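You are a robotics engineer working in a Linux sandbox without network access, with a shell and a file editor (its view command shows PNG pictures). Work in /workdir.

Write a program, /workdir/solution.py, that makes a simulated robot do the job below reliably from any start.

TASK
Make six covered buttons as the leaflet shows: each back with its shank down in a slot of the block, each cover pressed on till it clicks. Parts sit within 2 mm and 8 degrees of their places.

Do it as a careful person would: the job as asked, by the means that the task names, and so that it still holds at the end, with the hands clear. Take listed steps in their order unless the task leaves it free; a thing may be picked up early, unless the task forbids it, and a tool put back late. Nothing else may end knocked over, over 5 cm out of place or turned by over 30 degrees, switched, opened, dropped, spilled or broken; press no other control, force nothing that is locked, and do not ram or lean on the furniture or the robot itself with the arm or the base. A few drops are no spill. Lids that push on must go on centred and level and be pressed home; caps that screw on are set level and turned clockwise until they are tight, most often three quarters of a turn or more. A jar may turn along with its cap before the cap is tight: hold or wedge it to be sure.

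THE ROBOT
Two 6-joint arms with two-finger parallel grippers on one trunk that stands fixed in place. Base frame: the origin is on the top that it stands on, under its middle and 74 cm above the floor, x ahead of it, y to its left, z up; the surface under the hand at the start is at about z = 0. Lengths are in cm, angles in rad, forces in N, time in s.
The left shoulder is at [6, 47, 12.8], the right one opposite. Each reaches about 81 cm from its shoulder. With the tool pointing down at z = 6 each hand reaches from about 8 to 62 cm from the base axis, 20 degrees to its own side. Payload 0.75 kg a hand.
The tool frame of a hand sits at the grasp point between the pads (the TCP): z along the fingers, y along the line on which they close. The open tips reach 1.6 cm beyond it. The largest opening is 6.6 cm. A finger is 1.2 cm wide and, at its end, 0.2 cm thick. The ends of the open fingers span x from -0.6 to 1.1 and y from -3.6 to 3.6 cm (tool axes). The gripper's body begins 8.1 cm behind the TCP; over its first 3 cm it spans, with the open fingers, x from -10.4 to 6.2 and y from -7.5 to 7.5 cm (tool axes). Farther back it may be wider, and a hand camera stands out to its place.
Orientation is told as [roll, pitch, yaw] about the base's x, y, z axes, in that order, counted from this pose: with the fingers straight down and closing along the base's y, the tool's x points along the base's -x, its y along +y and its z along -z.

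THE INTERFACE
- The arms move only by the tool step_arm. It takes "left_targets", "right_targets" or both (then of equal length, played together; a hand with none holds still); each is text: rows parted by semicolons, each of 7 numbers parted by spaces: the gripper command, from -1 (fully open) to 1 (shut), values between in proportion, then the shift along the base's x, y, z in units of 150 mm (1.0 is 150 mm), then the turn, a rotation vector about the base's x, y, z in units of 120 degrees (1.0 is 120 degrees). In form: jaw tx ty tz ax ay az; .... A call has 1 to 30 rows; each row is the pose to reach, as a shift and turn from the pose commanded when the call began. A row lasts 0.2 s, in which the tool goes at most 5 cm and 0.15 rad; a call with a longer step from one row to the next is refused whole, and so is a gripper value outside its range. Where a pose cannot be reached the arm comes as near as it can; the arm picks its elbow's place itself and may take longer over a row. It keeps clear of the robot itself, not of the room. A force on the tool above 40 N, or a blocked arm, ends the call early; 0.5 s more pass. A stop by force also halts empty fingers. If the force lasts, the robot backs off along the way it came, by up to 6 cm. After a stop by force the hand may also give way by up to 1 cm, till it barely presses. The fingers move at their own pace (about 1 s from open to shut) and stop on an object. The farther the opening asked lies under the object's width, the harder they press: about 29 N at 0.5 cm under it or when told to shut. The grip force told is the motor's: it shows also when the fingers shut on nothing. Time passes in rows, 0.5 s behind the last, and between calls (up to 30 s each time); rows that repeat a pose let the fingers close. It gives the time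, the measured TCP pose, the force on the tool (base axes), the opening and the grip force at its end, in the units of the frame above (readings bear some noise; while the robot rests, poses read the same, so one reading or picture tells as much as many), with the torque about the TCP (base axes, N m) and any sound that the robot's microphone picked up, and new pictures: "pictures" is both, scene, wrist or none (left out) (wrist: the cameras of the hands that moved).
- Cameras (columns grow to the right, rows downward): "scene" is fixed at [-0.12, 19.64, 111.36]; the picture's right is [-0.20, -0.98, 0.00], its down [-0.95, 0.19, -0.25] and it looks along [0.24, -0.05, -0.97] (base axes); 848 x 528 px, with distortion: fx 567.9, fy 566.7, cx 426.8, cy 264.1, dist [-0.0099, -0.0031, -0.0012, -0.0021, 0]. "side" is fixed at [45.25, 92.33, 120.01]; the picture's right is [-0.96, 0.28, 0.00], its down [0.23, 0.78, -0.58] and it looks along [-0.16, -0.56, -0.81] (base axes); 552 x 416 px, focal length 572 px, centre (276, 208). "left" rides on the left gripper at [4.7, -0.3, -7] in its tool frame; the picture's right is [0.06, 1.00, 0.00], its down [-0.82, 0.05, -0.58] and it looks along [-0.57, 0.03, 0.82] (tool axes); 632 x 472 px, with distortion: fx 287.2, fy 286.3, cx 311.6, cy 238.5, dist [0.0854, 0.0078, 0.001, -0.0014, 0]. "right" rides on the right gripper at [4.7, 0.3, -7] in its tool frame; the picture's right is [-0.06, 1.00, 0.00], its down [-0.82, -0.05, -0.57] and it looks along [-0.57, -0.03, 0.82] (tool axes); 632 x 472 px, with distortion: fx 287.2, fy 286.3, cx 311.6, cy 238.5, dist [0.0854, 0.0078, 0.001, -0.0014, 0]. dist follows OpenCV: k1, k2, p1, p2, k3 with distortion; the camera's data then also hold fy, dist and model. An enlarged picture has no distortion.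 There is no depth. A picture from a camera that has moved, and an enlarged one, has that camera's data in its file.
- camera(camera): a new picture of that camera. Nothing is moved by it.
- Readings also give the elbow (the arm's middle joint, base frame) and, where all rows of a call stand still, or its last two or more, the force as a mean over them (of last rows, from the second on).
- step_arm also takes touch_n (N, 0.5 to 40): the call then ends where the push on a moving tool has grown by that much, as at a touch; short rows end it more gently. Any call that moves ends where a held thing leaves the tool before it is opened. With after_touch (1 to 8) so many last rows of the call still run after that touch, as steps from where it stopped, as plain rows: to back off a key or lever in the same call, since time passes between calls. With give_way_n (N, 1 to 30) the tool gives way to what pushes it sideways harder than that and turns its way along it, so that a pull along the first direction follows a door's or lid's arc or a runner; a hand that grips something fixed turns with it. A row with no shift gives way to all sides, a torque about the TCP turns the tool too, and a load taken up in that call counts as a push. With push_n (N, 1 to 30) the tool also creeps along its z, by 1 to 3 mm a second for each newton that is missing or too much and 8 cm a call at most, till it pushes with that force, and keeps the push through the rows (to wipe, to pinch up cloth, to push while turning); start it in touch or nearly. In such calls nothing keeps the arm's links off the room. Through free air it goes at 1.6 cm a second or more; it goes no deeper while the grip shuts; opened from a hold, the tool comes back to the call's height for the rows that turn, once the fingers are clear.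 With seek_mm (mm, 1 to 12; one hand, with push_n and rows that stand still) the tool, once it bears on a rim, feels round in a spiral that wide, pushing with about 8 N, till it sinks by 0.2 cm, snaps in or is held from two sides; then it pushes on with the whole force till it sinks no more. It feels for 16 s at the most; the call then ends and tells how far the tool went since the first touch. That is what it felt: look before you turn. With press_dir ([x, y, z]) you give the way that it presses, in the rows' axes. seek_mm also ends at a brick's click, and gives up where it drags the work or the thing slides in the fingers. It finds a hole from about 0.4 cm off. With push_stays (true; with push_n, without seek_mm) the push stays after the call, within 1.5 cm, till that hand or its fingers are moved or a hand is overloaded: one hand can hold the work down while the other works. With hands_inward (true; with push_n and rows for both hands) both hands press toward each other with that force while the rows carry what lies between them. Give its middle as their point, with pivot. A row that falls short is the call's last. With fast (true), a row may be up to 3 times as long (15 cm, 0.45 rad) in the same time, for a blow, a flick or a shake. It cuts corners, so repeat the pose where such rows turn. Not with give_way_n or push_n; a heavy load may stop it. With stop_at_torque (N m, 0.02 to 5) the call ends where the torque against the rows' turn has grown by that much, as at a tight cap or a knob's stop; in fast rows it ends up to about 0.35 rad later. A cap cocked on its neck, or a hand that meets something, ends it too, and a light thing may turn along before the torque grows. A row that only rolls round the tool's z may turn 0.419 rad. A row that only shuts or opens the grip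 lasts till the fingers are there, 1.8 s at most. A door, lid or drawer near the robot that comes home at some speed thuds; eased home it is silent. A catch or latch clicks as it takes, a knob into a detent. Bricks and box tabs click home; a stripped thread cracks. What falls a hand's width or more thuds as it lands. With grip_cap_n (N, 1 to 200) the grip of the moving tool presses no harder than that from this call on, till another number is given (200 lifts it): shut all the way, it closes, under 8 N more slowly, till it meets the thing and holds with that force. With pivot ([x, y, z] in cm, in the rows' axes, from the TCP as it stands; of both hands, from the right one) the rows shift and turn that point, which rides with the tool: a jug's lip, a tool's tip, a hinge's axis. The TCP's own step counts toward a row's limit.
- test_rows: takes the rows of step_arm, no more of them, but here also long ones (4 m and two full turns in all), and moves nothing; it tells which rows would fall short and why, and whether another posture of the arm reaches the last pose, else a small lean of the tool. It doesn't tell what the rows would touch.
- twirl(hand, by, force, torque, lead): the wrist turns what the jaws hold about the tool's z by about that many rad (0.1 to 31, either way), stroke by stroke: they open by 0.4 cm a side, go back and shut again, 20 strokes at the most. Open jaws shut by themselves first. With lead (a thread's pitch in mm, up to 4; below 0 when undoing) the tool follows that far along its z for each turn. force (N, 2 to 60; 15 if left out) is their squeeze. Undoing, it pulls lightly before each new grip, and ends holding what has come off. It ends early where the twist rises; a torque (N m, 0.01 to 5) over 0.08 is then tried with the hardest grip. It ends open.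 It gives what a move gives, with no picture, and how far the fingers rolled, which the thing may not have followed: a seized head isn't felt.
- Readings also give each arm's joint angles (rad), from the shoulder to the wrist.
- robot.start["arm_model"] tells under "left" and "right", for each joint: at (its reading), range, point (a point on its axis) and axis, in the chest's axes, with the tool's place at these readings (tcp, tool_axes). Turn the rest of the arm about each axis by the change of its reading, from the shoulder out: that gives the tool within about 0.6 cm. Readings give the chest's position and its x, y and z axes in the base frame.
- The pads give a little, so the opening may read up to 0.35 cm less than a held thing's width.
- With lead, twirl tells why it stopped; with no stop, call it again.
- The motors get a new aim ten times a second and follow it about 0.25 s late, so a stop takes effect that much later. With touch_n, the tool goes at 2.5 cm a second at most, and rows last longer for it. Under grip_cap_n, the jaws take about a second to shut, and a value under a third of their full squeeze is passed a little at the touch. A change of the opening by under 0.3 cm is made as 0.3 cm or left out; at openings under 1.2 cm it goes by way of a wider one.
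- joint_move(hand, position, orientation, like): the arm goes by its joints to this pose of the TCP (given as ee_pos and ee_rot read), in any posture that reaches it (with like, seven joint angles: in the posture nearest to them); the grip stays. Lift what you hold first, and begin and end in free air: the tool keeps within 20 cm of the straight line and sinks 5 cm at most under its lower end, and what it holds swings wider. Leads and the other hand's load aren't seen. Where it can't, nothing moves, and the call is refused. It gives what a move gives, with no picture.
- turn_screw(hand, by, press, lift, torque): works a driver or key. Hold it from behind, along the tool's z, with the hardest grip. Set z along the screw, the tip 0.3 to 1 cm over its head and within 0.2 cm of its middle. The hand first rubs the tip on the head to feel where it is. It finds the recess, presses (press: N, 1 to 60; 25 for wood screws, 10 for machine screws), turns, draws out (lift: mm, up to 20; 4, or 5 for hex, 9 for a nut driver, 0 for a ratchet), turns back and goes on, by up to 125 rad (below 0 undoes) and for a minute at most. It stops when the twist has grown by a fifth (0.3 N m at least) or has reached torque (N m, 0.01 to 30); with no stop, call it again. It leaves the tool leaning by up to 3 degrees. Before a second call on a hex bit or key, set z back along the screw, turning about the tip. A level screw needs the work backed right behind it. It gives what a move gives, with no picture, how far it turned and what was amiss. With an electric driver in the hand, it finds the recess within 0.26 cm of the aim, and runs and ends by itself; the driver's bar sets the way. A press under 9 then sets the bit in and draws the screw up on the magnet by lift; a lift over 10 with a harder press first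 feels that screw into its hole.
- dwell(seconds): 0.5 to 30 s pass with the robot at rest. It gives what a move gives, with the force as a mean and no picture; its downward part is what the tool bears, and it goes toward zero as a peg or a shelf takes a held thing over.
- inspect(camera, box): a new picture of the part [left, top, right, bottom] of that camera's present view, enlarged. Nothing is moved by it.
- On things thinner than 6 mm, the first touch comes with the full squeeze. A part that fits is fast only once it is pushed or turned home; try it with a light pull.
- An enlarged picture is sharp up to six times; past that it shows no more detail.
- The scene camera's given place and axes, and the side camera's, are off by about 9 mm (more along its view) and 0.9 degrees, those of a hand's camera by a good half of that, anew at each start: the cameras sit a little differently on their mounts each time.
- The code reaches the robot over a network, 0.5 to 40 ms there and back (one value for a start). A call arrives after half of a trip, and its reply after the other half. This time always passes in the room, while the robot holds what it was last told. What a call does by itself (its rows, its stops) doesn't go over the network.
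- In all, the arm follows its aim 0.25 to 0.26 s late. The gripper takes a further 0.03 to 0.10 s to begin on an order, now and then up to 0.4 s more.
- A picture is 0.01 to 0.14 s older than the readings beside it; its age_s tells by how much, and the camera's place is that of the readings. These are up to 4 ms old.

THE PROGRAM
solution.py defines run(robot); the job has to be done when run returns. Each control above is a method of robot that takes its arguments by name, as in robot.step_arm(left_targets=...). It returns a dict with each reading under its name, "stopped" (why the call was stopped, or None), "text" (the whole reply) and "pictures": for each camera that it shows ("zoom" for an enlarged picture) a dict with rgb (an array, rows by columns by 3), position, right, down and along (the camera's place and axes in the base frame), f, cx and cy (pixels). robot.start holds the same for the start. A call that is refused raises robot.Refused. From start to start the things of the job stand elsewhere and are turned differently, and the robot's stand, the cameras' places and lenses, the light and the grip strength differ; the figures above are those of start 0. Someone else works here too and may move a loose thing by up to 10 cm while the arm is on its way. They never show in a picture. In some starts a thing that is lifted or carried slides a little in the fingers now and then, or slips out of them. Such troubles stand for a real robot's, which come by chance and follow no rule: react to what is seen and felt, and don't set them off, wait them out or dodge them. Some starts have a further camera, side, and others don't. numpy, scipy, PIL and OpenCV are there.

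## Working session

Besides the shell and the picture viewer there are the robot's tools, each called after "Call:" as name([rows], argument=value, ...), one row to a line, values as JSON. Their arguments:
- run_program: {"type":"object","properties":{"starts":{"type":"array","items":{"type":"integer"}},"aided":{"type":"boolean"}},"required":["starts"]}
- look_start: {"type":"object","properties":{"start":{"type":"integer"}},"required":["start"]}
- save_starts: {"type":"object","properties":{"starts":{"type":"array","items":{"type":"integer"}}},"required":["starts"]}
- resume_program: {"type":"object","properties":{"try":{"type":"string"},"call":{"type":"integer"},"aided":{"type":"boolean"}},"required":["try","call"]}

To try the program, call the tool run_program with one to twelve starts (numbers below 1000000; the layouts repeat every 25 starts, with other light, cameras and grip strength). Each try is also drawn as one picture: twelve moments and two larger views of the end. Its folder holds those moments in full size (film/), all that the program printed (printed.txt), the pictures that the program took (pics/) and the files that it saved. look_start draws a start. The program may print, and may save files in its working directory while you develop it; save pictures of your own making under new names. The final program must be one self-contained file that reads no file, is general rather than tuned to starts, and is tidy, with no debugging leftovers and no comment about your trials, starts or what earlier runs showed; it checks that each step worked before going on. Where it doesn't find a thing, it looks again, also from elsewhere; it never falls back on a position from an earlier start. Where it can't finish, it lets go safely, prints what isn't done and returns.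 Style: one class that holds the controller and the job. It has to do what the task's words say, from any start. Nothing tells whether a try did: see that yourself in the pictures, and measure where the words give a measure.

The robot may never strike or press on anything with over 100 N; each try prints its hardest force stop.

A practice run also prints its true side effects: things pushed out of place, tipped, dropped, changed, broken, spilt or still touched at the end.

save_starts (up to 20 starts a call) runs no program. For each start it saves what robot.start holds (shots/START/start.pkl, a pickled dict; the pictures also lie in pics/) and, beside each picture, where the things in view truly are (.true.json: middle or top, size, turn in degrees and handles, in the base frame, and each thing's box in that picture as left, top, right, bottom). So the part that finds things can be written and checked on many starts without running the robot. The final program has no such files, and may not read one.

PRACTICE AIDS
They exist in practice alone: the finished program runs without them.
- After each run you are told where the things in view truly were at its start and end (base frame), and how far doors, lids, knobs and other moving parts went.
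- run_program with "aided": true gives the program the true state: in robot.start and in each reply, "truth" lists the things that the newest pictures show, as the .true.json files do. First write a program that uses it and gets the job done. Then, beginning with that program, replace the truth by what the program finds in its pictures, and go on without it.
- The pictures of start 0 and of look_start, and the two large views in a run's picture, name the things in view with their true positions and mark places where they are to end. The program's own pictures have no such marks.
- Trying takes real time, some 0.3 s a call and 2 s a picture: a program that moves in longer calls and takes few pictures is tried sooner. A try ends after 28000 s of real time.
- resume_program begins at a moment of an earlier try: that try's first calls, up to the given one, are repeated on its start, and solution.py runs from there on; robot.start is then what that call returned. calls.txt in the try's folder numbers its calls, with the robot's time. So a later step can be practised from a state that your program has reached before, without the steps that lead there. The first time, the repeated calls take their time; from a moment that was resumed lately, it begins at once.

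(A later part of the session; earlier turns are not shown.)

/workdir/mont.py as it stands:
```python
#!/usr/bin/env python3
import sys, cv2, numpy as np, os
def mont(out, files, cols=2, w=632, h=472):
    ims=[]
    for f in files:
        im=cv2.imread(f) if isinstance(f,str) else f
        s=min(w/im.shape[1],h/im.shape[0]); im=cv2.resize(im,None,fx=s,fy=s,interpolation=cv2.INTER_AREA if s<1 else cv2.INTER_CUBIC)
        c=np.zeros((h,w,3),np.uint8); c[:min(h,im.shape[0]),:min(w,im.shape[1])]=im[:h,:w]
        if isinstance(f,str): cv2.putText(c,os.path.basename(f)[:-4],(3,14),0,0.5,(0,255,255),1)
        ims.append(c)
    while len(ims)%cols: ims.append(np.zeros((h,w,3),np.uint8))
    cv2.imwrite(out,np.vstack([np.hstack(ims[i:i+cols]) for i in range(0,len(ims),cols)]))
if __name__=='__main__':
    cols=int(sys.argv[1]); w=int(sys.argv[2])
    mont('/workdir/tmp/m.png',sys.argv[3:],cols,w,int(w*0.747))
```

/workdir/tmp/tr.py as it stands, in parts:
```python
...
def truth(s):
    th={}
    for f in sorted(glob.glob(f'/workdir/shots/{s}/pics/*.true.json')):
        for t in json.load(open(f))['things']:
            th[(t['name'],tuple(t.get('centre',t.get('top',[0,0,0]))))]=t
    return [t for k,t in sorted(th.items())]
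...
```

View /workdir/tmp/m.png

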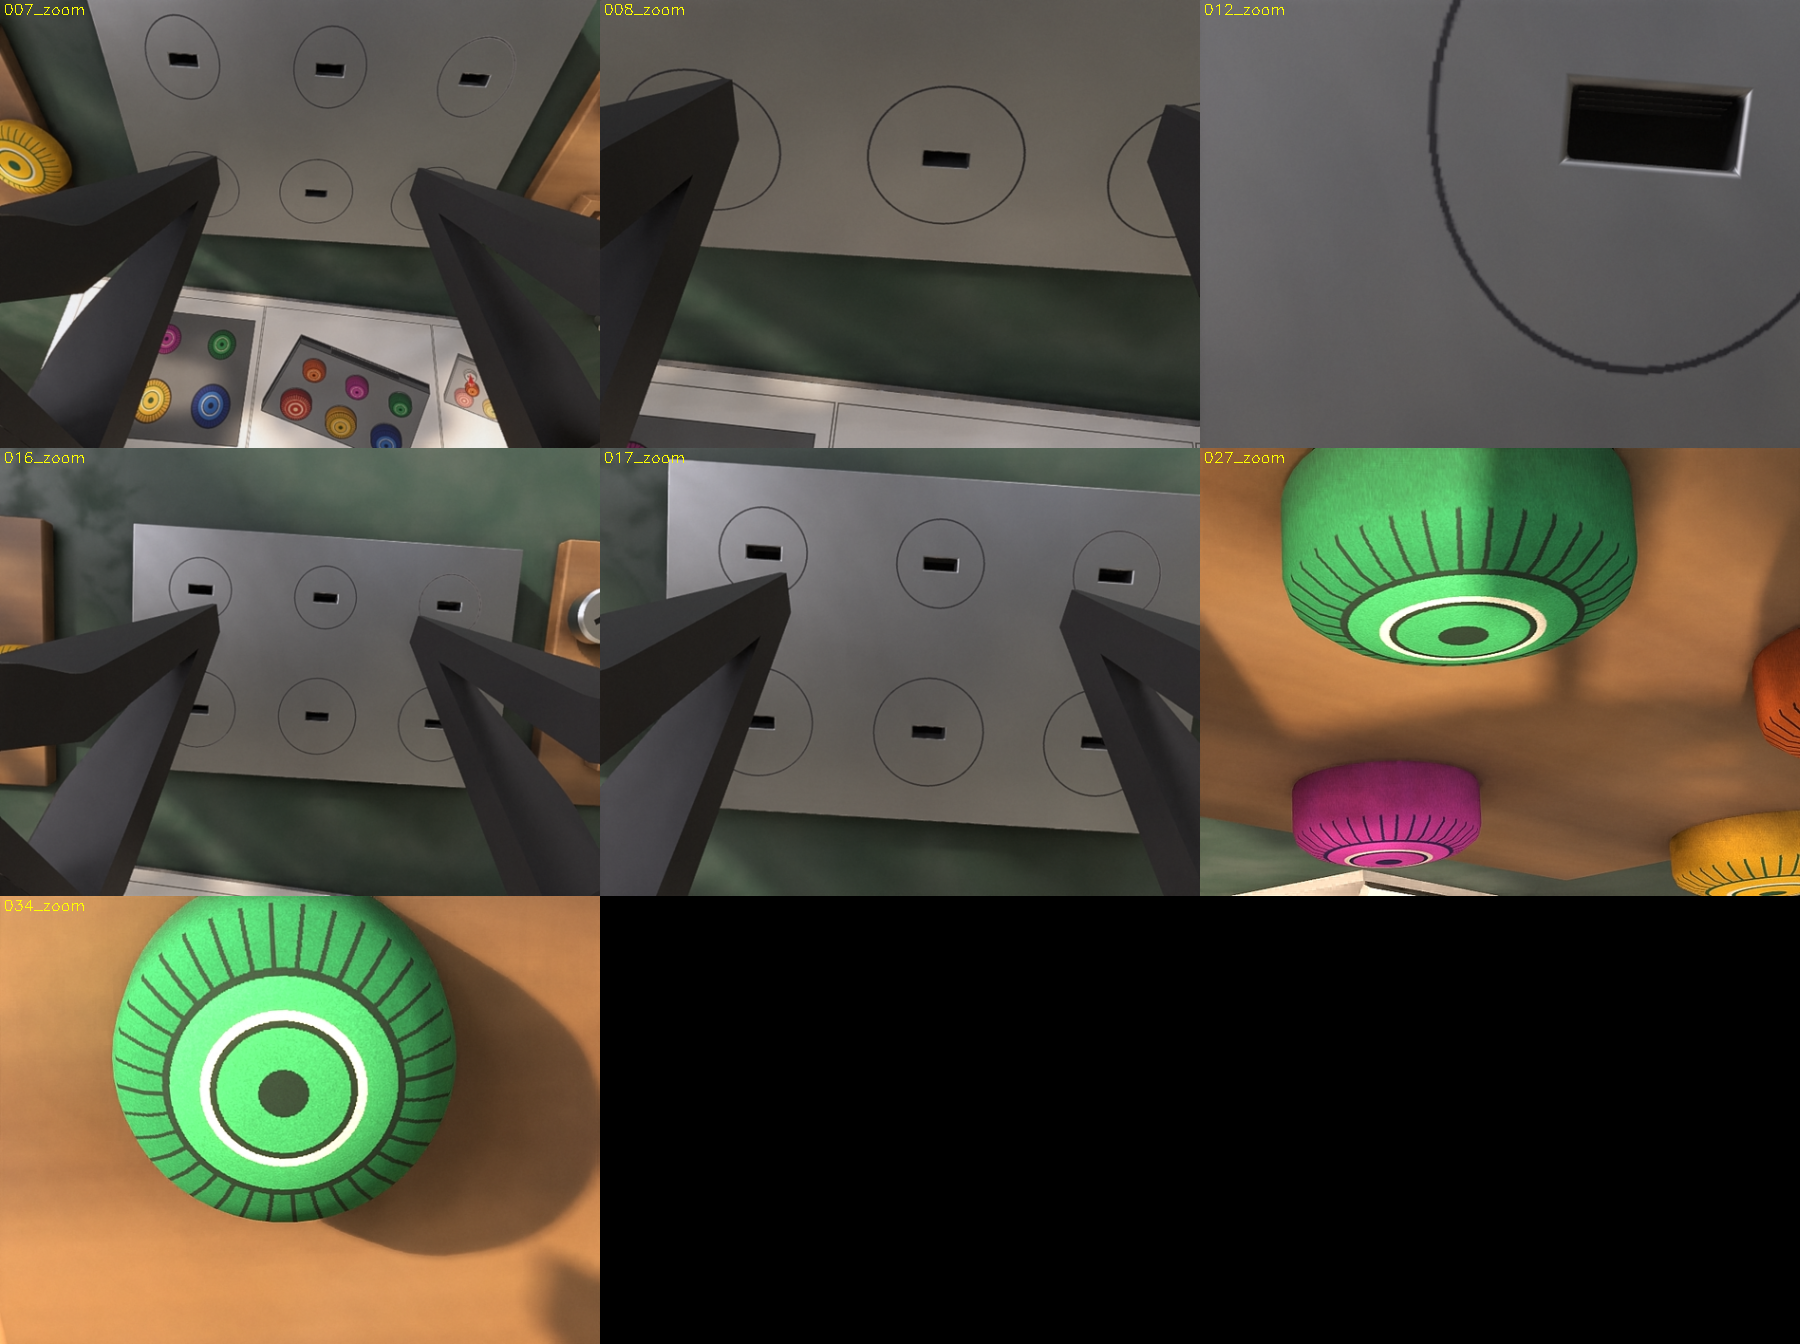

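```bash
cd /workdir && cat > dev/meas_block.py <<'E'
import pickle, numpy as np, cv2
from scipy.optimize import least_squares
from scipy.ndimage import map_coordinates, gaussian_filter
from scipy.spatial.transform import Rotation as Rot
d=pickle.load(open('runs/005_start4/data.pkl','rb'))
P=[p for p in d['pics'] if 'dist' not in p]
def proj(p,R,t,X):
    c=X@R.T+t; return np.stack([p['cx']+p['f']*c[:,0]/c[:,2],p['cy']+p['f']*c[:,1]/c[:,2]],1)
for idx,uv,XY in [(3,[(200,590),(325,597),(448,606),(317,716),(133,524),(522,549)],[(-3.3,-6.8),(-3.3,0),(-3.3,6.8),(3.3,0),(-6.75,-10.5),(-6.75,10.5)]),(0,[(183,508),(329,518),(474,527),(316,641),(300,688)],[(-3.3,-6.8),(-3.3,0),(-3.3,6.8),(3.3,0),(6.75,-1)])]:
    p=P[idx]; print(p['f'],p['cx'],p['cy'])
    uv=(np.array(uv,float)-[0,448])*632/600
    X=np.c_[np.array(XY),np.zeros(len(XY))]
    K=np.array([[p['f'],0,p['cx']],[0,p['f'],p['cy']],[0,0,1]])
    ok,rv,t=cv2.solvePnP(X,uv,K,None,flags=cv2.SOLVEPNP_SQPNP)
    g=gaussian_filter(p['rgb'].astype(float).mean(2),0.7)
    x=np.r_[rv.ravel(),t.ravel(),-3.3,3.3,6.8,1.7,2.2]
    def model(x):
        xn,xf,dy,rs,rl=x[6:]
        pts=[];nr=[];ty=[]
        a=np.linspace(0,2*np.pi,60,endpoint=False); u=np.c_[np.cos(a),np.sin(a),0*a]
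        for xx,r in((xn,rs),(xf,rl)):
            for y in(-dy,0,dy):
                pts.append([xx,y,0]+r*u); nr.append(u); ty+=[0]*60
        s=np.linspace(-.97,.97,40)
        for sg in(-1,1):
            pts.append(np.c_[sg*6.75+0*s,10.5*s,0*s]); nr.append(np.tile([sg,0,0],(40,1))); ty+=[1]*40
            pts.append(np.c_[6.75*s,sg*10.5+0*s,0*s]); nr.append(np.tile([0,sg,0],(40,1))); ty+=[1]*40
        return np.vstack(pts),np.vstack(nr),np.array(ty)
    for rng in(8,5,3,2,2):
        X,N,ty=model(x); R=Rot.from_rotvec(x[:3]).as_matrix()
        u=proj(p,R,x[3:6],X); tg=proj(p,R,x[3:6],X+.01*np.cross(N,[0,0,1]))-u; n=np.c_[tg[:,1],-tg[:,0]]; n/=np.linalg.norm(n,axis=1)[:,None]
        s=np.arange(-rng,rng+.01,.1)
        def S(o):
            q=u[:,None]+n[:,None]*(s+o)[None,:,None]; return map_coordinates(g,[q[...,1],q[...,0]],order=3,mode='nearest')
        resp=np.where(ty[:,None]==0,np.minimum(S(-2),S(2))*0+(S(-2)+S(2))/2-S(0)-abs(S(2)-S(-2))*0.2,abs(S(1)-S(-1)))
        k=resp.argmax(1); ok=(resp.max(1)>3)&(k>0)&(k<len(s)-1)&(np.maximum(S(-2),S(2))[np.arange(len(k)),k]>75); m=u+n*s[k][:,None]
        f=lambda x:(((proj(p,Rot.from_rotvec(x[:3]).as_matrix(),x[3:6],model(x)[0])-m)*n).sum(1))[ok]
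        x=least_squares(f,x,loss='cauchy',f_scale=.4).x
    print(np.round(x[6:],3),ok.sum(),np.median(abs(f(x))))
    R=Rot.from_rotvec(x[:3]).as_matrix(); C=-R.T@x[3:6]+[33.7,14,2]
    Rr=np.array([p['right'],p['down'],p['along']])
    print('cam true',C,'read',p['position'],'rot err (base)',np.degrees(Rot.from_matrix(R.T@Rr).as_rotvec()))
    # rectified
    xs,ys=np.meshgrid(np.arange(-1.5,1.5,.005),np.arange(-1.5,1.5,.005),indexing='ij')
    u=proj(p,R,x[3:6],np.c_[xs.ravel()+x[6],ys.ravel(),0*xs.ravel()]).reshape(*xs.shape,2).astype(np.float32)
    cv2.imwrite(f'tmp/rect{idx}.png',cv2.remap(p['rgb'][:,:,::-1],u[...,0],u[...,1],cv2.INTER_CUBIC))
E
python3 dev/meas_block.py
python3 - <<'E'
import pickle, numpy as np, cv2, sys
sys.path.insert(0,'/workdir/tmp'); from tr import truth
ims=[]
for s in range(25):
    d=pickle.load(open(f'/workdir/shots/{s}/start.pkl','rb'))
    L=[t for t in truth(s) if t['name']=='button leaflet']
    if not L: continue
    L=L[0]; p=d['pictures']['scene']
    a=np.radians(L['yaw']+90); ex=np.array([np.cos(a),np.sin(a),0]); ey=np.array([-np.sin(a),np.cos(a),0])
    o=np.array([*L['centre'][:2],0])-9.65*ex; up=ex*np.sin(.47)+np.array([0,0,np.cos(.47)])
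    v,u=np.meshgrid(np.arange(35,-5,-.17),np.arange(26,-26,-.17),indexing='ij')
    X=o+u[...,None]*ey+v[...,None]*up-p['position']
    z=X@p['along']; ims.append(cv2.remap(p['rgb'][:,:,::-1],(p['cx']+p['f']*(X@p['right'])/z).astype('f'),(p['cy']+p['fy']*(X@p['down'])/z).astype('f'),1))
while len(ims)%6: ims.append(ims[0]*0)
cv2.imwrite('/workdir/tmp/m.png',np.vstack([np.hstack(ims[i:i+6]) for i in range(0,len(ims),6)]))
E
```

```text
302.4 311.8 238.8
[-3.518  3.102  6.83   1.68   2.183] 363 0.0070853138103641146
cam true [33.11158939 12.52805765 17.98659193] read [33.17 13.3  18.06] rot err (base) [-1.34284243 -1.59477745  0.48769527]
302.4 311.8 238.8
[-3.505  3.12   6.833  1.68   2.184] 390 0.09837438114042375
cam true [28.18599458 12.68496274 17.15251867] read [28.35 13.52 17.01] rot err (base) [-1.48467026 -1.42080102 -0.13562987]
```

View /workdir/tmp/m.png

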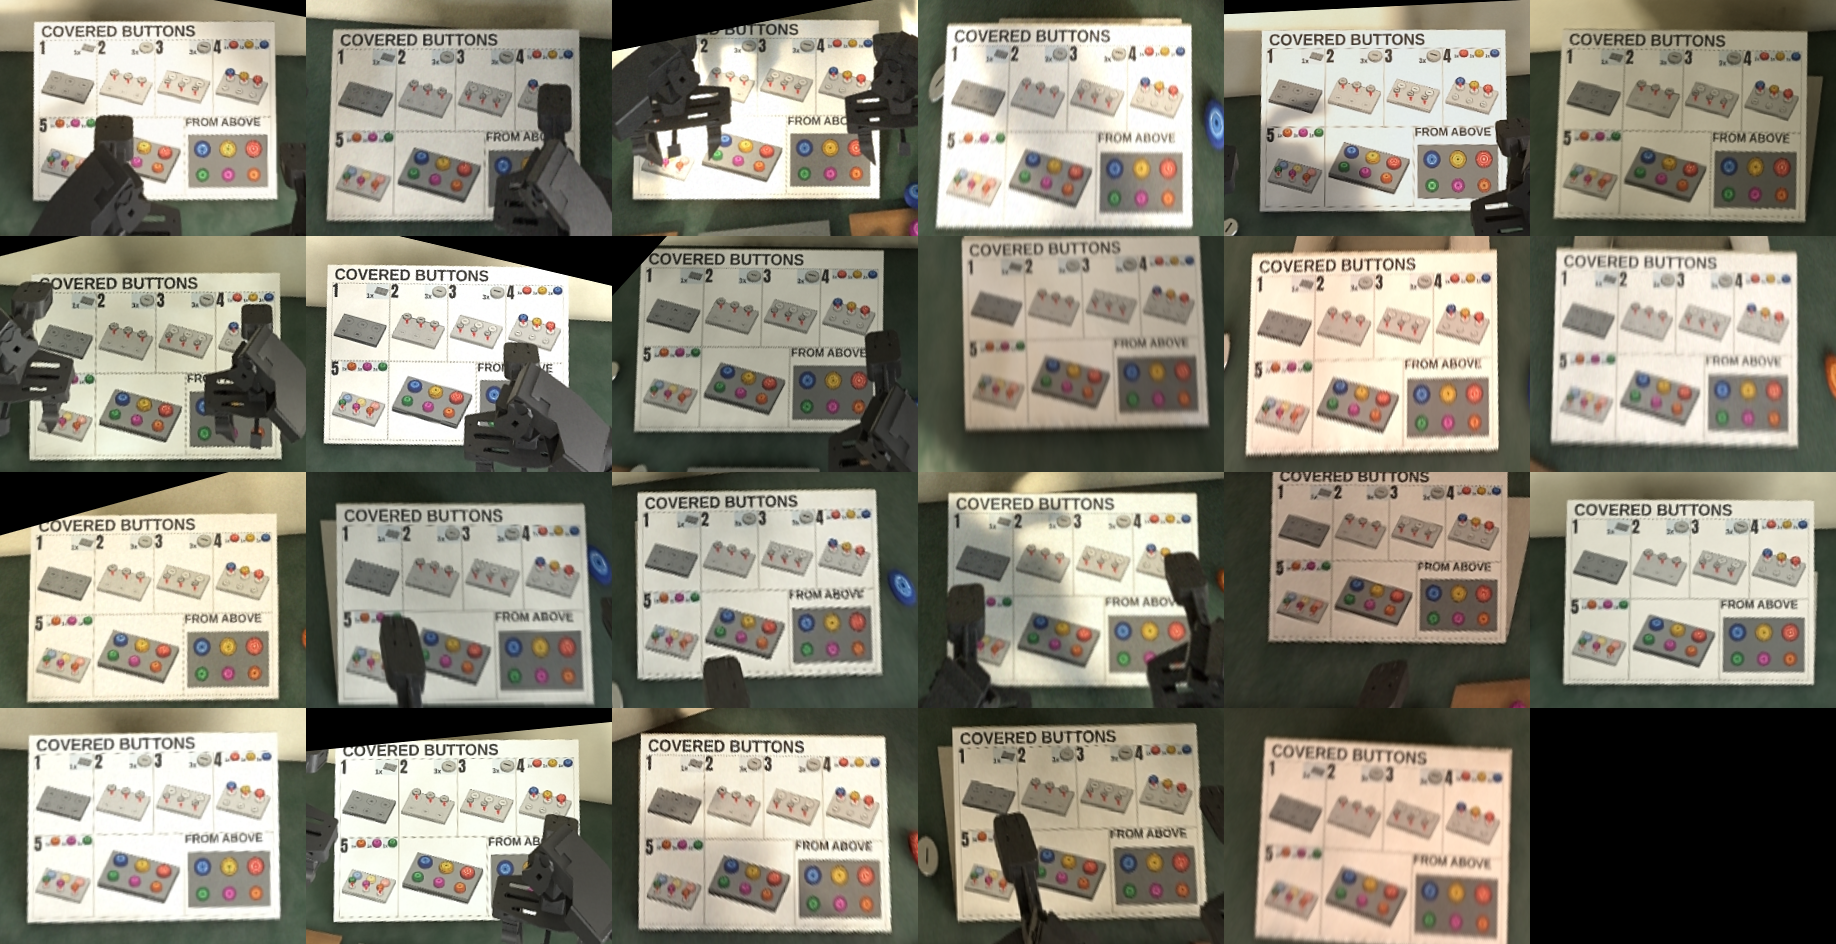

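```bash
cd /workdir && cat > dev/meas_finger.py <<'E'
import pickle, numpy as np, cv2
from scipy.ndimage import map_coordinates, gaussian_filter
d=pickle.load(open('runs/005_start4/data.pkl','rb'))
P=[p for p in d['pics'] if 'dist' not in p]
p=P[4]; g=gaussian_filter(p['rgb'].astype(float).mean(2),0.7)
def line(a,b):
    a=(np.array(a,float)-[600,448])*632/600;b=(np.array(b,float)-[600,448])*632/600
    t=np.linspace(.1,.9,30)[:,None]; u=a+(b-a)*t; n=np.array([(b-a)[1],-(b-a)[0]]); n/=np.linalg.norm(n)
    s=np.arange(-5,5,.05)
    S=lambda o:map_coordinates(g,(u[:,None]+n*(s+o)[None,:,None]).transpose(2,0,1)[::-1],order=3)
    m=u+n*s[abs(S(1)-S(-1)).argmax(1)][:,None]
    vx,vy,x0,y0=cv2.fitLine(m.astype('f'),cv2.DIST_HUBER,0,.01,.01).ravel()
    ray=lambda q:np.array([(q[0]-p['cx'])/p['f'],(q[1]-p['cy'])/p['f'],1])
    l=np.cross(ray((x0,y0)),ray((x0+vx*100,y0+vy*100))); return l/np.linalg.norm(l)
L=[line((610,632),(775,576)),line((787,576),(790,610)),line((788,616),(690,890))]
Rr=[line((1195,632),(1085,594)),line((1072,592),(1060,627)),line((1062,632),(1160,890))]
Rc=np.array([[0.06,1,0],[-0.82,0.05,-0.58],[-0.57,0.03,0.82]])
from scipy.spatial.transform import Rotation as Rot
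Rt=Rot.from_euler('xyz',p['read']['left_ee_rot']).as_matrix()@np.diag([-1.,1,-1])
Rc=np.array([p['right'],p['down'],p['along']])@Rt; print(Rc, Rt.T@(p['position']-p['read']['left_ee_pos']))
for i in(0,1):
    a=np.cross(L[i],L[i+1]); a=Rc.T@(a/a[2]); b=np.cross(Rr[i],Rr[i+1]); b=Rc.T@(b/b[2])
    st,res,_,_=np.linalg.lstsq(np.c_[-a,b],[0,6.6,0],rcond=None)
    print('corner',i,a*st[0],b*st[1])
# line directions by symmetry
for i in range(3):
    a=Rc.T@L[i]; b=Rc.T@Rr[i]; b=b*[1,-1,1]; v=np.cross(a,b); print('dir',i,v/np.linalg.norm(v), 'if planar y',np.cross(a,[0,1,0])/np.hypot(a[0],a[2]),np.cross(b,[0,1,0])/np.hypot(b[0],b[2]))
p=P[5]; Rt=Rot.from_euler('xyz',p['read']['right_ee_rot']).as_matrix()@np.diag([-1.,1,-1])
Rc=np.array([p['right'],p['down'],p['along']])@Rt; print(Rc, Rt.T@(p['position']-p['read']['right_ee_pos']))
E
python3 dev/meas_finger.py
python3 - <<'E'
import sys; sys.path.insert(0,'/workdir')
from mont import mont
mont('/workdir/tmp/m.png',['/workdir/tmp/rect0.png','/workdir/tmp/rect3.png']+[f'/workdir/shots/{s}/pics/000_{h}.png' for s in (1,2,3,5,9,10,15,17,22) for h in ('left','right')],5,380,284)
E
```

```text
[[ 6.01714650e-02  9.98211481e-01  9.40357342e-04]
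 [-8.16975861e-01  4.97575252e-02 -5.74535309e-01]
 [-5.73372819e-01  3.38171957e-02  8.18496834e-01]] [ 4.69902765 -0.32348641 -7.05319755]
corner 0 [-3.42540406 -2.36565406  8.89852556] [-3.50688803  4.23318772  8.86685116]
corner 1 [-4.59155106 -2.35045823  8.91219642] [-4.59378254  4.24954082  8.91104651]
dir 0 [-0.27665758 -0.05855297  0.95918305] if planar y [ 0.25128006  0.         -0.96791442] [ 0.26309246  0.         -0.96477062]
dir 1 [ 0.99787777 -0.03171697  0.05686818] if planar y [ 0.99821588  0.         -0.05970816] [ 0.99995632  0.         -0.00934662]
dir 2 [0.34025661 0.09003163 0.93601268] if planar y [-0.12758007  0.         -0.99182827] [-0.21106208  0.         -0.97747266]
[[-0.05952166  0.99819552 -0.00136177]
 [-0.81700707 -0.04949261 -0.57441695]
 [-0.57350188 -0.0330523   0.81852603]] [ 4.85985479  0.16958019 -6.96479389]
```

View /workdir/tmp/m.png

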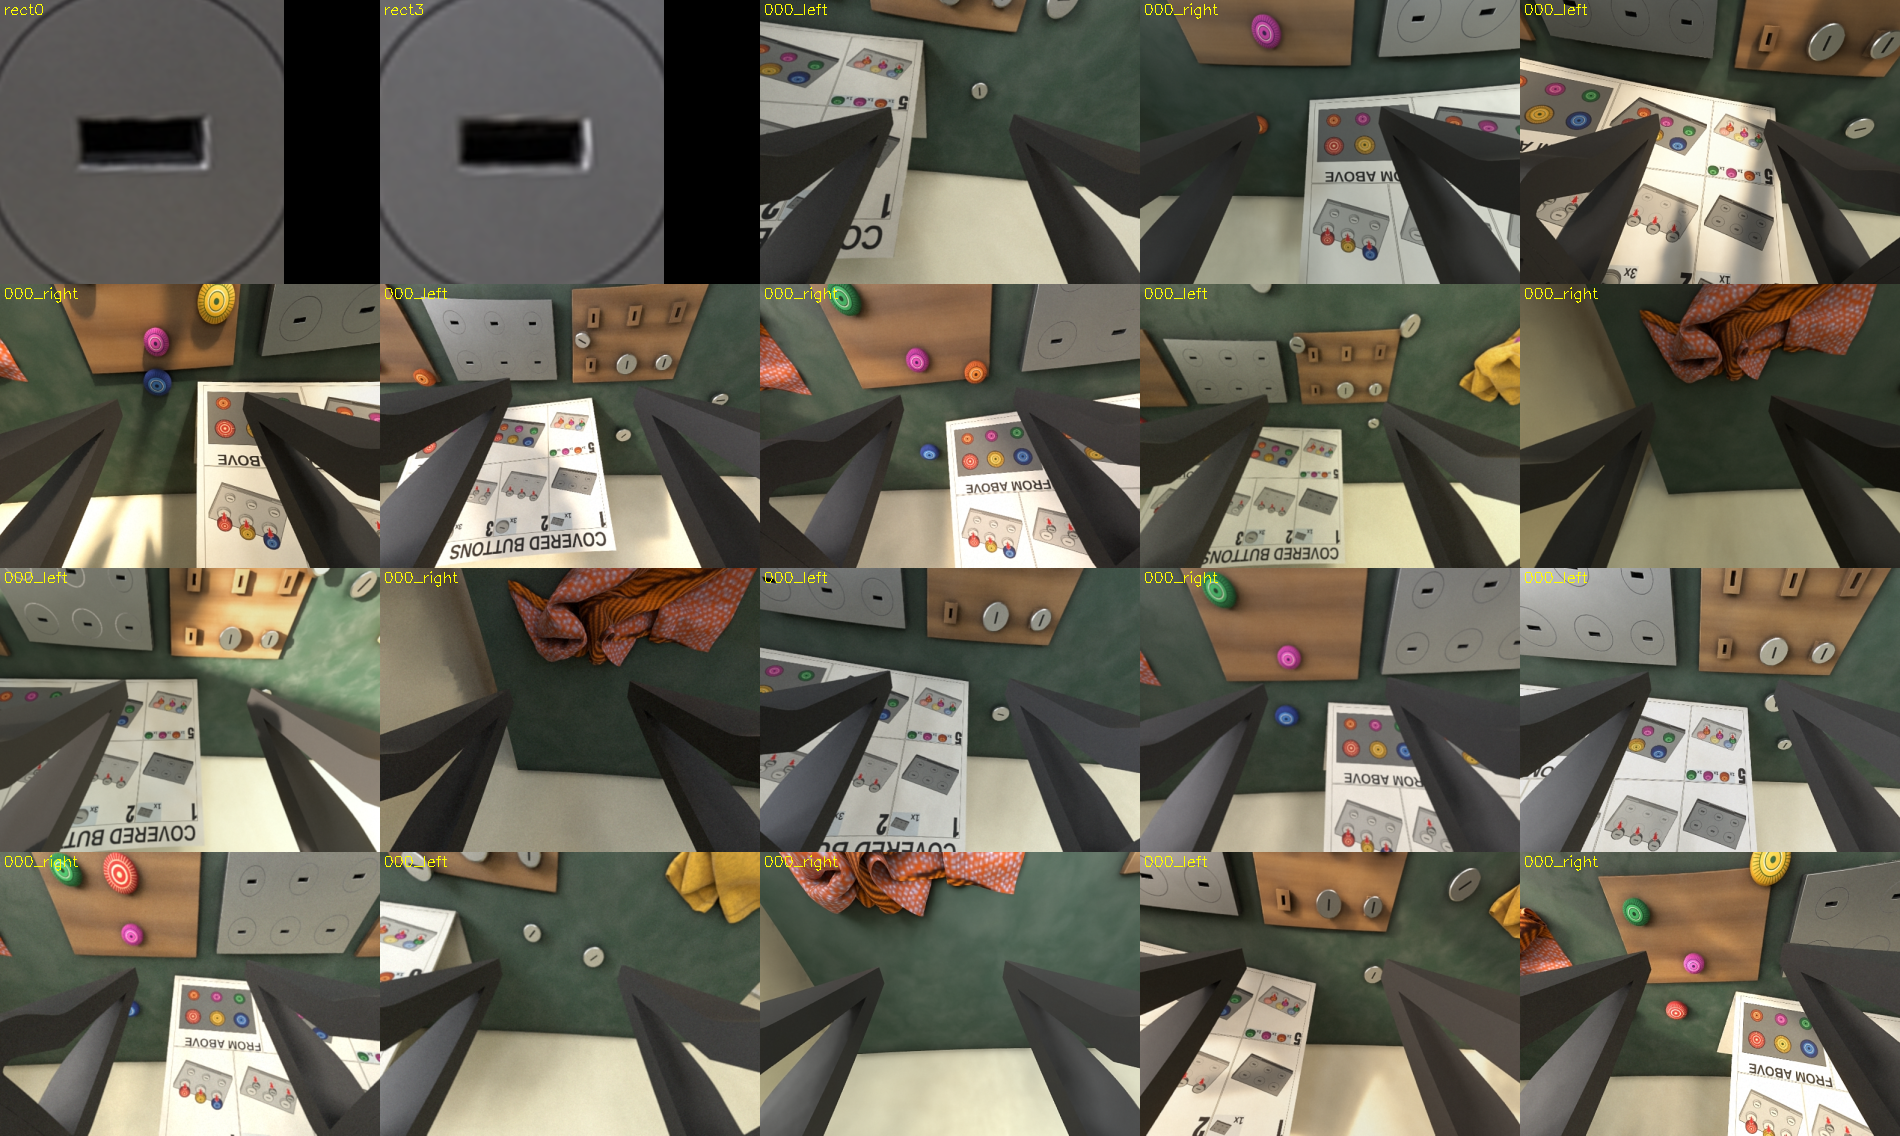

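```bash
cd /workdir && cat > dev/meas_finger2.py <<'E'
import pickle, numpy as np, cv2, sys
from scipy.optimize import least_squares
from scipy.spatial.transform import Rotation as Rot
sys.path.insert(0,'/workdir'); from mont import mont
def project(p,C):
    x,y=C[...,0]/C[...,2],C[...,1]/C[...,2]; k1,k2,p1,p2,k3=p['dist']; r=x*x+y*y; s=1+r*(k1+r*k2)
    return np.stack([p['cx']+p['f']*(x*s+2*p1*x*y+p2*(r+2*x*x)),p['cy']+p['fy']*(y*s+p1*(r+2*y*y)+2*p2*x*y)],-1)
def model(sh):
    w,y0,a,b,c=sh; X=[];T=[]
    for s in(-1,1):
        for P,D,ts in(([w,s*y0,1.6],[a,s*b,-1],np.linspace(.1,3.0,14)),([w,s*3.3,1.6],[-1,0,0],np.linspace(.1,2*w-.1,10)),([-w,s*3.3,1.6],[-c,0,-1],np.linspace(.1,6,20))):
            X.append(P+ts[:,None]*np.array(D)); T.append(np.tile(D,(len(ts),1)))
    return np.vstack(X),np.vstack(T)
def sample(im,q): 
    sh=q.shape[:-1]; q=q.reshape(-1,sh[-1],2).astype('f'); return cv2.remap(im,q,None,cv2.INTER_LINEAR,borderMode=cv2.BORDER_REPLICATE).reshape(*sh,-1)
V=[]
for s in range(25):
    d=pickle.load(open(f'shots/{s}/start.pkl','rb'))
    for h,sg in(('left',1),('right',-1)):
        p=d['pictures'][h]; R=Rot.from_matrix(np.array([[.06*sg,.9982,0],[-.817,.0495*sg,-.5745],[-.5735,.034*sg,.8185]])).as_matrix()
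        V.append(dict(p=p,R=R,c0=np.array([4.7,-.3*sg,-7]),im=cv2.GaussianBlur(np.log(p['rgb'].astype('f')+12),(0,0),1.0),n=(s,h)))
sh=np.array([.57,3.3,.27,0,.17])
def geom(v,x,sh):
    X,T=model(sh); R=Rot.from_rotvec(x[3:]).as_matrix()@v['R']; C=(X-v['c0']-x[:3])@R.T
    u=project(v['p'],C); t=project(v['p'],C+.01*T@R.T)-u; n=np.c_[t[:,1],-t[:,0]]; return u,n/np.linalg.norm(n,axis=1)[:,None]
for v in V:
    X,T=model(sh); _,n=geom(v,np.zeros(6),sh)
    g=np.stack(np.meshgrid(np.arange(-1,1.01,.05),np.arange(-1,1.01,.05),np.arange(-1.4,1.41,.16)),-1).reshape(-1,3)
    u=project(v['p'],((X-v['c0'])@v['R'].T)[None]-g[:,None])
    e=np.linalg.norm(sample(v['im'],u+2.5*n)-sample(v['im'],u-2.5*n),axis=-1); sc=(e/(e+.25)).mean(1)
    v['x']=np.r_[g[sc.argmax()]@v['R'],0,0,0]
for rng in(8,5,4,3,3):
    for v in V:
        u,n=geom(v,v['x'],sh); s=np.arange(-rng,rng,.1); q=u[:,None]+n[:,None]*s[None,:,None]
        lin=np.exp(v['im']); e=np.linalg.norm(sample(lin,q+n[:,None])-sample(lin,q-n[:,None]),axis=-1)
        v['m']=u+n*s[e.argmax(1)][:,None]; v['nn']=n; v['w']=np.minimum(e.max(1)/15,1)
    def f(z):
        out=[]
        for i,v in enumerate(V):
            x=z[5+6*i:11+6*i]; u,_=geom(v,x,z[:5]); r=((u-v['m'])*v['nn']).sum(1)*v['w']/.5
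            out+=[np.sign(r)*np.sqrt(np.log1p(r*r)),x/[.3,.3,.3,.006,.006,.006]]
        return np.concatenate(out)
    from scipy.sparse import lil_matrix
    S=lil_matrix((94*50,305)); S[:,:5]=1
    for i in range(50): S[94*i:94*i+94,5+6*i:11+6*i]=1
    z=least_squares(f,np.r_[sh,np.concatenate([v['x'] for v in V])],jac_sparsity=S,x_scale='jac',max_nfev=25).x
    sh=z[:5]
    for i,v in enumerate(V): v['x']=z[5+6*i:11+6*i]
    print(sh,np.median(abs(f(z))))
A=np.array([v['x'] for v in V]); print(A.mean(0),A.std(0),abs(A).max(0))
B=np.array([v['R']@v['x'][:3] for v in V]); print(B.std(0),abs(B).max(0))
ims=[]
for v in V[:20]:
    im=v['p']['rgb'][:,:,::-1].copy()
    for q in geom(v,v['x'],sh)[0]: cv2.circle(im,(int(round(q[0])),int(round(q[1]))),2,(0,0,255),-1)
    ims.append(im)
mont('tmp/m.png',ims,5,300,224)
E
time python3 dev/meas_finger2.py
```

```text
[0.51139663 3.34315095 0.28441625 0.12036046 0.16912066] 0.5065117077536772
[0.51024114 3.37664756 0.26641166 0.22519268 0.16878719] 0.41311152806649637
[0.51410063 3.38581347 0.25560392 0.25961075 0.16878701] 0.37732705170309144
[0.51521958 3.38515538 0.2560361  0.25499674 0.16863937] 0.37146873114513956
[0.51061913 3.4192724  0.25863281 0.24608224 0.16847958] 0.37417515734759554
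[-3.49464330e-01  8.48922014e-03 -4.85333678e-04  1.09949414e-03
 -5.44387332e-04  1.73669422e-04] [0.33774763 0.26415927 0.49166531 0.01044746 0.00961276 0.00512968] [1.17075768 0.62119871 1.12166612 0.02466521 0.02313881 0.01097528]
[0.25669414 0.26820343 0.53329456] [0.59716604 0.89313646 1.3148807 ]
real	0m28.085s
user	0m28.835s
sys	0m1.183s
```

View /workdir/tmp/m.png

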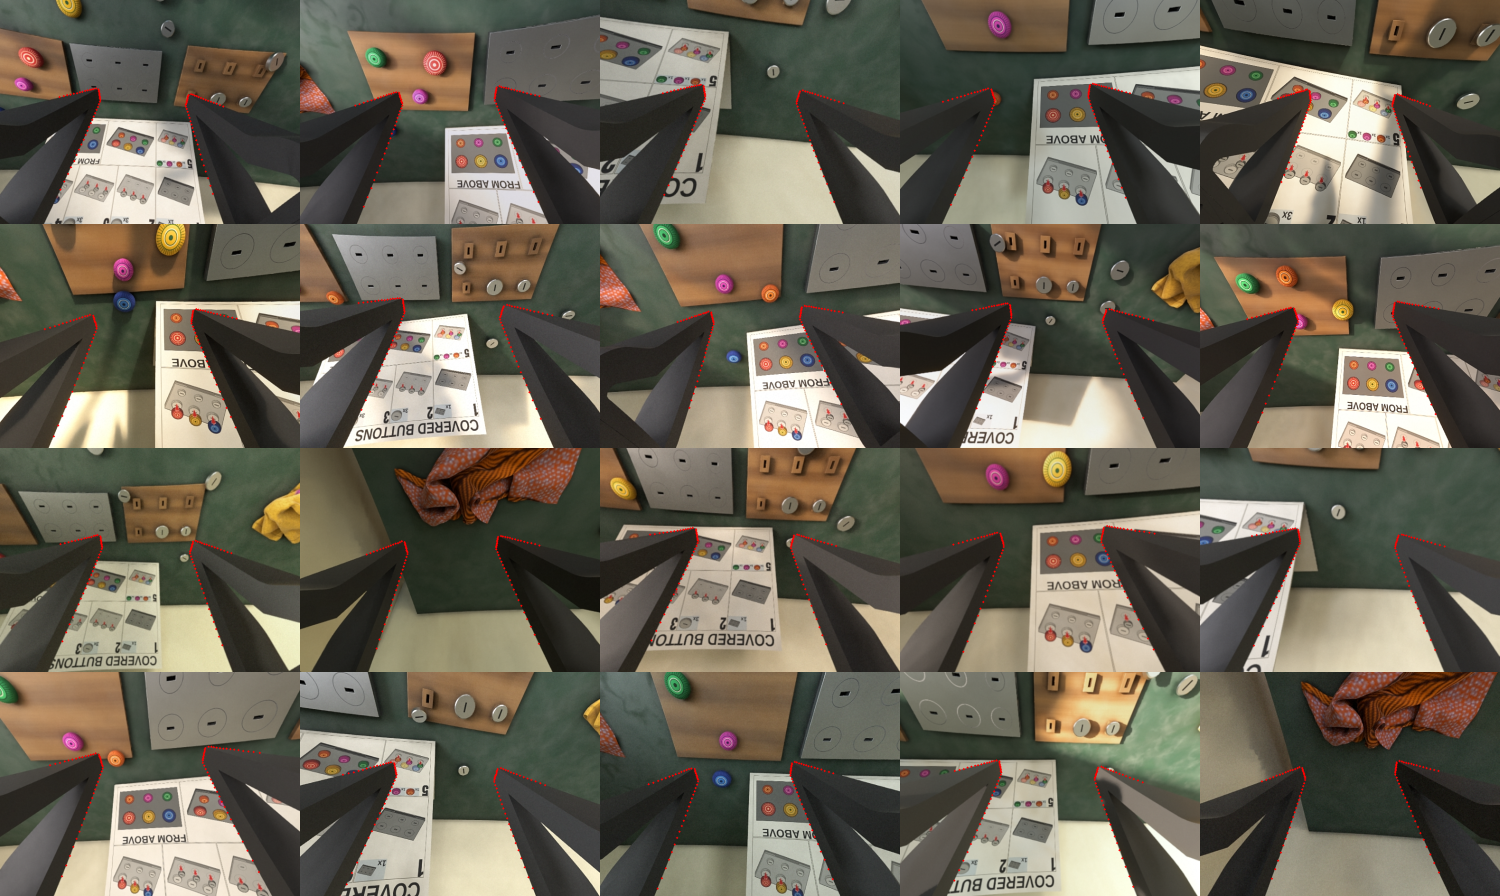

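```bash
cd /workdir && mkdir -p src && cat > src/00_head.py <<'E'
"""Makes six covered buttons: backs into the slots of the block, then covers pressed onto them.

Lengths are in cm and angles in rad. Poses are 4x4 matrices. A part's frame lies in the middle
of its top with z up; a back's y axis runs along its shank. The block's frame lies in the middle
of its top, y along the slots and x toward the row of large buttons.
"""
from types import SimpleNamespace as Record

import cv2
import numpy as np
from numpy.linalg import inv, norm
from scipy import ndimage
from scipy.optimize import least_squares
from scipy.spatial.transform import Rotation

X, Y, Z = np.eye(3)
DOWN = np.diag([-1.0, 1.0, -1.0])
HANDS = ("left", "right")
OPEN = 6.6


def turn(vector):
    return Rotation.from_rotvec(np.array(vector, float)).as_matrix()


def turn_of(matrix):
    return Rotation.from_matrix(matrix[:3, :3]).as_rotvec()


def frame(rotation=np.eye(3), origin=(0, 0, 0)):
    pose = np.eye(4)
    pose[:3, :3], pose[:3, 3] = rotation, origin
    return pose


def shift(vector):
    return frame(origin=vector)


def carry(pose, points):
    return np.asarray(points) @ pose[:3, :3].T + pose[:3, 3]


def unit(vectors):
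    return vectors / (norm(vectors, axis=-1, keepdims=True) + 1e-12)


def swing(a, b):
    """The shortest rotation vector that takes direction a to direction b."""
    axis = np.cross(a, b)
    return unit(axis) * np.arctan2(norm(axis), np.dot(a, b))


def grid(*axes):
    return np.stack(np.meshgrid(*axes, indexing="ij"), -1).reshape(-1, len(axes)).astype(float)


class Setback(Exception):
    """A step did not work; it may be tried again."""


class ButtonMaker:
E
cat > src/20_arm.py <<'E'
    # ------------------------------------------------------------------ arm geometry

    def reading(self, hand):
        rotation = Rotation.from_euler("xyz", self.state[hand + "_ee_rot"]).as_matrix() @ DOWN
        return frame(rotation, self.state[hand + "_ee_pos"])

    def forward(self, hand, q):
        """Tool pose for the angles of waist, shoulder, elbow, forearm, wrist and roll."""
        arm = self.arms[hand]
        waist = turn(q[0] * Z)
        forearm = waist @ turn((q[1] + q[2]) * Y)
        tool = forearm @ turn(q[3] * Z) @ turn(q[4] * Y) @ turn(q[5] * Z)
        links = np.array([waist @ turn(q[1] * Y) @ Z, forearm @ Z, tool @ Z])
        return frame(tool, arm.shoulder + arm.lengths @ links)

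    def joints(self, hand, pose):
        """Joint angles for a tool pose with the elbow up; it is straight where out of reach."""
        arm = self.arms[hand]
        upper, fore, tool = arm.lengths
        wrist = pose[:3, 3] - tool * pose[:3, 2] - arm.shoulder
        waist = np.arctan2(wrist[1], wrist[0])
        elbow = np.arccos(np.clip((wrist @ wrist - upper**2 - fore**2) / (2 * upper * fore), -1, 1))
        shoulder = (np.arctan2(norm(wrist[:2]), wrist[2])
                    - np.arctan2(fore * np.sin(elbow), upper + fore * np.cos(elbow)))
        rest = (turn(waist * Z) @ turn((shoulder + elbow) * Y)).T @ pose[:3, :3]
        return np.array([waist, shoulder, elbow, np.arctan2(rest[1, 2], rest[0, 2]),
                         np.arccos(np.clip(rest[2, 2], -1, 1)), np.arctan2(rest[2, 1], -rest[2, 0])])

    def reachable(self, hand, pose, spare=0.0):
        q = self.joints(hand, pose)
        low = np.array([-2.6, -1.5, 0.2, -1.5, 0.25, -3.0]) + spare
        high = np.array([2.6, 1.4, 2.88, 1.5, 2.17, 3.0]) - spare * np.array([1, 0.2, 0.3, 1, 1, 1])
        return bool(np.all((q > low) & (q < high)))

    def from_polar(self, hand, polar):
        """Tool pose from bearing, radius and height about the shoulder, two leans and a roll."""
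        bearing, radius, height, lean_x, lean_y, roll = polar
        about = turn(bearing * Z)
        origin = self.arms[hand].shoulder * [1, 1, 0] + about @ [radius, 0, height]
        return frame(about @ turn([lean_x, lean_y, 0]) @ turn(roll * Z) @ DOWN, origin)

    def to_polar(self, hand, pose):
        offset = pose[:3, 3] - self.arms[hand].shoulder
        bearing = np.arctan2(offset[1], offset[0])
        local = turn(-bearing * Z) @ pose[:3, :3] @ DOWN
        lean = swing(Z, local[:, 2])
        rolled = turn(-lean) @ local
        return np.array([bearing, norm(offset[:2]), pose[2, 3], lean[0], lean[1],
                         np.arctan2(rolled[1, 0], rolled[0, 0])])

E
cat > dev/collect.py <<'E'
    def __init__(self, robot):
        self.robot=robot; self.state=dict(robot.start); self.arms={}
        for hand in HANDS:
            m=robot.start['arm_model'][hand]; c=np.array([m['point'][1],m['point'][3],m['point'][5],m['tcp']])
            self.arms[hand]=Record(shoulder=c[0]+robot.start['chest position'],lengths=norm(np.diff(c,axis=0),axis=1),gap=OPEN)
        self.pics=[]; self.log=[]
    def send(self,hand,base,poses,**k):
        jaw=1-2*self.arms[hand].gap/OPEN
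        rows=[[jaw,*((p[:3,3]-base[:3,3])/15),*(turn_of(p@inv(base))/np.radians(120))] for p in poses]
        r=self.robot.step_arm(**{hand+'_targets':';'.join(' '.join(f'{v:.6f}' for v in row) for row in rows)},**k)
        self.state.update(r)
        ex=[a+str(b) for a,b in r.items() if 'reach' in a or 'short' in a]
        if r['stopped'] or ex: print('STOP',r['stopped'],ex)
        return r
    def go(self,hand,T,fix=True):
        base=self.reading(hand); a=self.to_polar(hand,base); b=self.to_polar(hand,T)
        way=[a,b]
        if max(a[1],b[1])>36 and (abs(a[0]-b[0])>0.3 or abs(a[5]-b[5])>.5) and (base[0,3]>40 or T[0,3]>40):
            a2=a.copy(); b2=b.copy(); a2[1]=min(a[1],30); b2[1]=min(b[1],30); way=[a,a2,b2,b]
        poses=[]
        for a,b in zip(way,way[1:]):
            fine=[self.from_polar(hand,a+(b-a)*t) for t in np.linspace(0,1,11)]
            n=int(np.ceil(10*max(max(norm(p[:3,3]-q[:3,3])/4,norm(turn_of(p@inv(q)))/.14) for p,q in zip(fine,fine[1:]))+1e-6))
            poses+=[self.from_polar(hand,a+(b-a)*(i+1)/n) for i in range(n)]
        for i in range(0,len(poses),30):
            self.send(hand,base,poses[i:i+30]); base=poses[i:i+30][-1]
    def pic(s,cam,box=None,tag='',**k):
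        r=s.robot.camera(camera=cam) if box is None else s.robot.inspect(camera=cam,box=[int(b) for b in box])
        p=dict(list(r['pictures'].values())[0]); p['tag']=tag; p['cam']=cam; p['truth']=r.get('truth'); p.update(k)
        p['read']={a:b for a,b in s.state.items() if a not in('pictures','truth','text')}
        s.pics.append(p); return p
import pickle,time
def proj(p,P):
    d=np.array(P)-p['position']; return np.stack([p['cx']+p['f']*d@p['right']/(d@p['along']),p['cy']+p['f']*d@p['down']/(d@p['along'])],-1)
def run(robot):
    m=ButtonMaker(robot); t0=time.time()
    try:
        m.go('right',m.from_polar('right',[0,22,20,0,0,0]))
        a=m.to_polar('left',m.reading('left')); a[1]=24; m.go('left',m.from_polar('left',a))
        m.go('left',m.from_polar('left',[1.4,24,20,0,0,0]))
        p=m.pic('scene',tag='scene'); th={(t['name'],tuple(t['centre'])):t for t in p['truth']+robot.start['truth']}
        th=list(th.values())
        for cx,cy in grid([20,48],[-17,16,49]):
            u=proj(p,grid([cx-16,cx+16],[cy-19,cy+19],[1.5])); lo=np.clip(u.min(0),0,[847,527]); hi=np.clip(u.max(0),1,[848,528])
            if (hi-lo).min()>20: m.pic('scene',[*lo,*hi],'tile')
        B=np.array([t for t in th if t['name']=='button block'][0]['centre'])*[1,1,0]
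        print('t',time.time()-t0)
        for dx,dy,z,yaw,lean in[(-3,0,14,0,0),(-1,0,9,0,0),(3,6.8,5.5,0,0),(3,-6.8,5.5,0,0),(-3.5,-6.8,5.5,0,0),(-3.5,6.8,5.5,0,0),(-2,0,9,0,-.3),(0,-3,9,1.57,0),(0,3,9,-1.57,0),(1,0,9,3.14,0),(-14,8,12,-.4,0),(-4,20,14,-1.4,0),(-1,0,9,0,0)]:
            m.go('left',frame(turn(lean*Y)@turn(yaw*Z)@DOWN,B+[dx,dy,z])); m.pic('left',[0,0,632,472],'block',block=B)
        print('t',time.time()-t0)
        seen=[]
        for hand in HANDS:
            for t in sorted(th,key=lambda t:t['centre'][1]):
                c=np.array(t['centre'])
                if not t['name'].endswith(('button back','button cover')) or (c[1]>0)!=(hand=='left') or any(norm(c-s)<1 for s in seen): continue
                seen.append(c)
                d=c-m.arms[hand].shoulder; az=np.arctan2(d[1],d[0]); r=norm(d[:2])
                back=3.0 if c[0]>42 else 0
                T=m.from_polar(hand,[az+(0.1*(1 if hand=='left' else -1) if c[0]>42 and -17<c[1]<45 else 0),max(r-back,17),8,0,-.35 if r>52 or c[0]>42 else (0.3 if r<17 else 0),0])
                if not m.reachable(hand,T): print('skip',t['name'],c); continue
                m.go(hand,T); p=m.pic(hand,[0,0,632,472],'part',part=t)
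                u=proj(p,c+[0,0,.7]); lo=np.clip(u-[110,82],0,[412,308]); m.pic(hand,[*lo,*(lo+[220,164])],'partzoom',part=t)
            if hand=='left':
                m.go('left',m.from_polar('left',[-.3,26,14,0,0,0]))
        print('t',time.time()-t0)
    finally: pickle.dump({'pics':m.pics,'start':robot.start},open('data.pkl','wb'))
E
cat src/00_head.py src/20_arm.py dev/collect.py > solution.py
```

```text
(no output)
```

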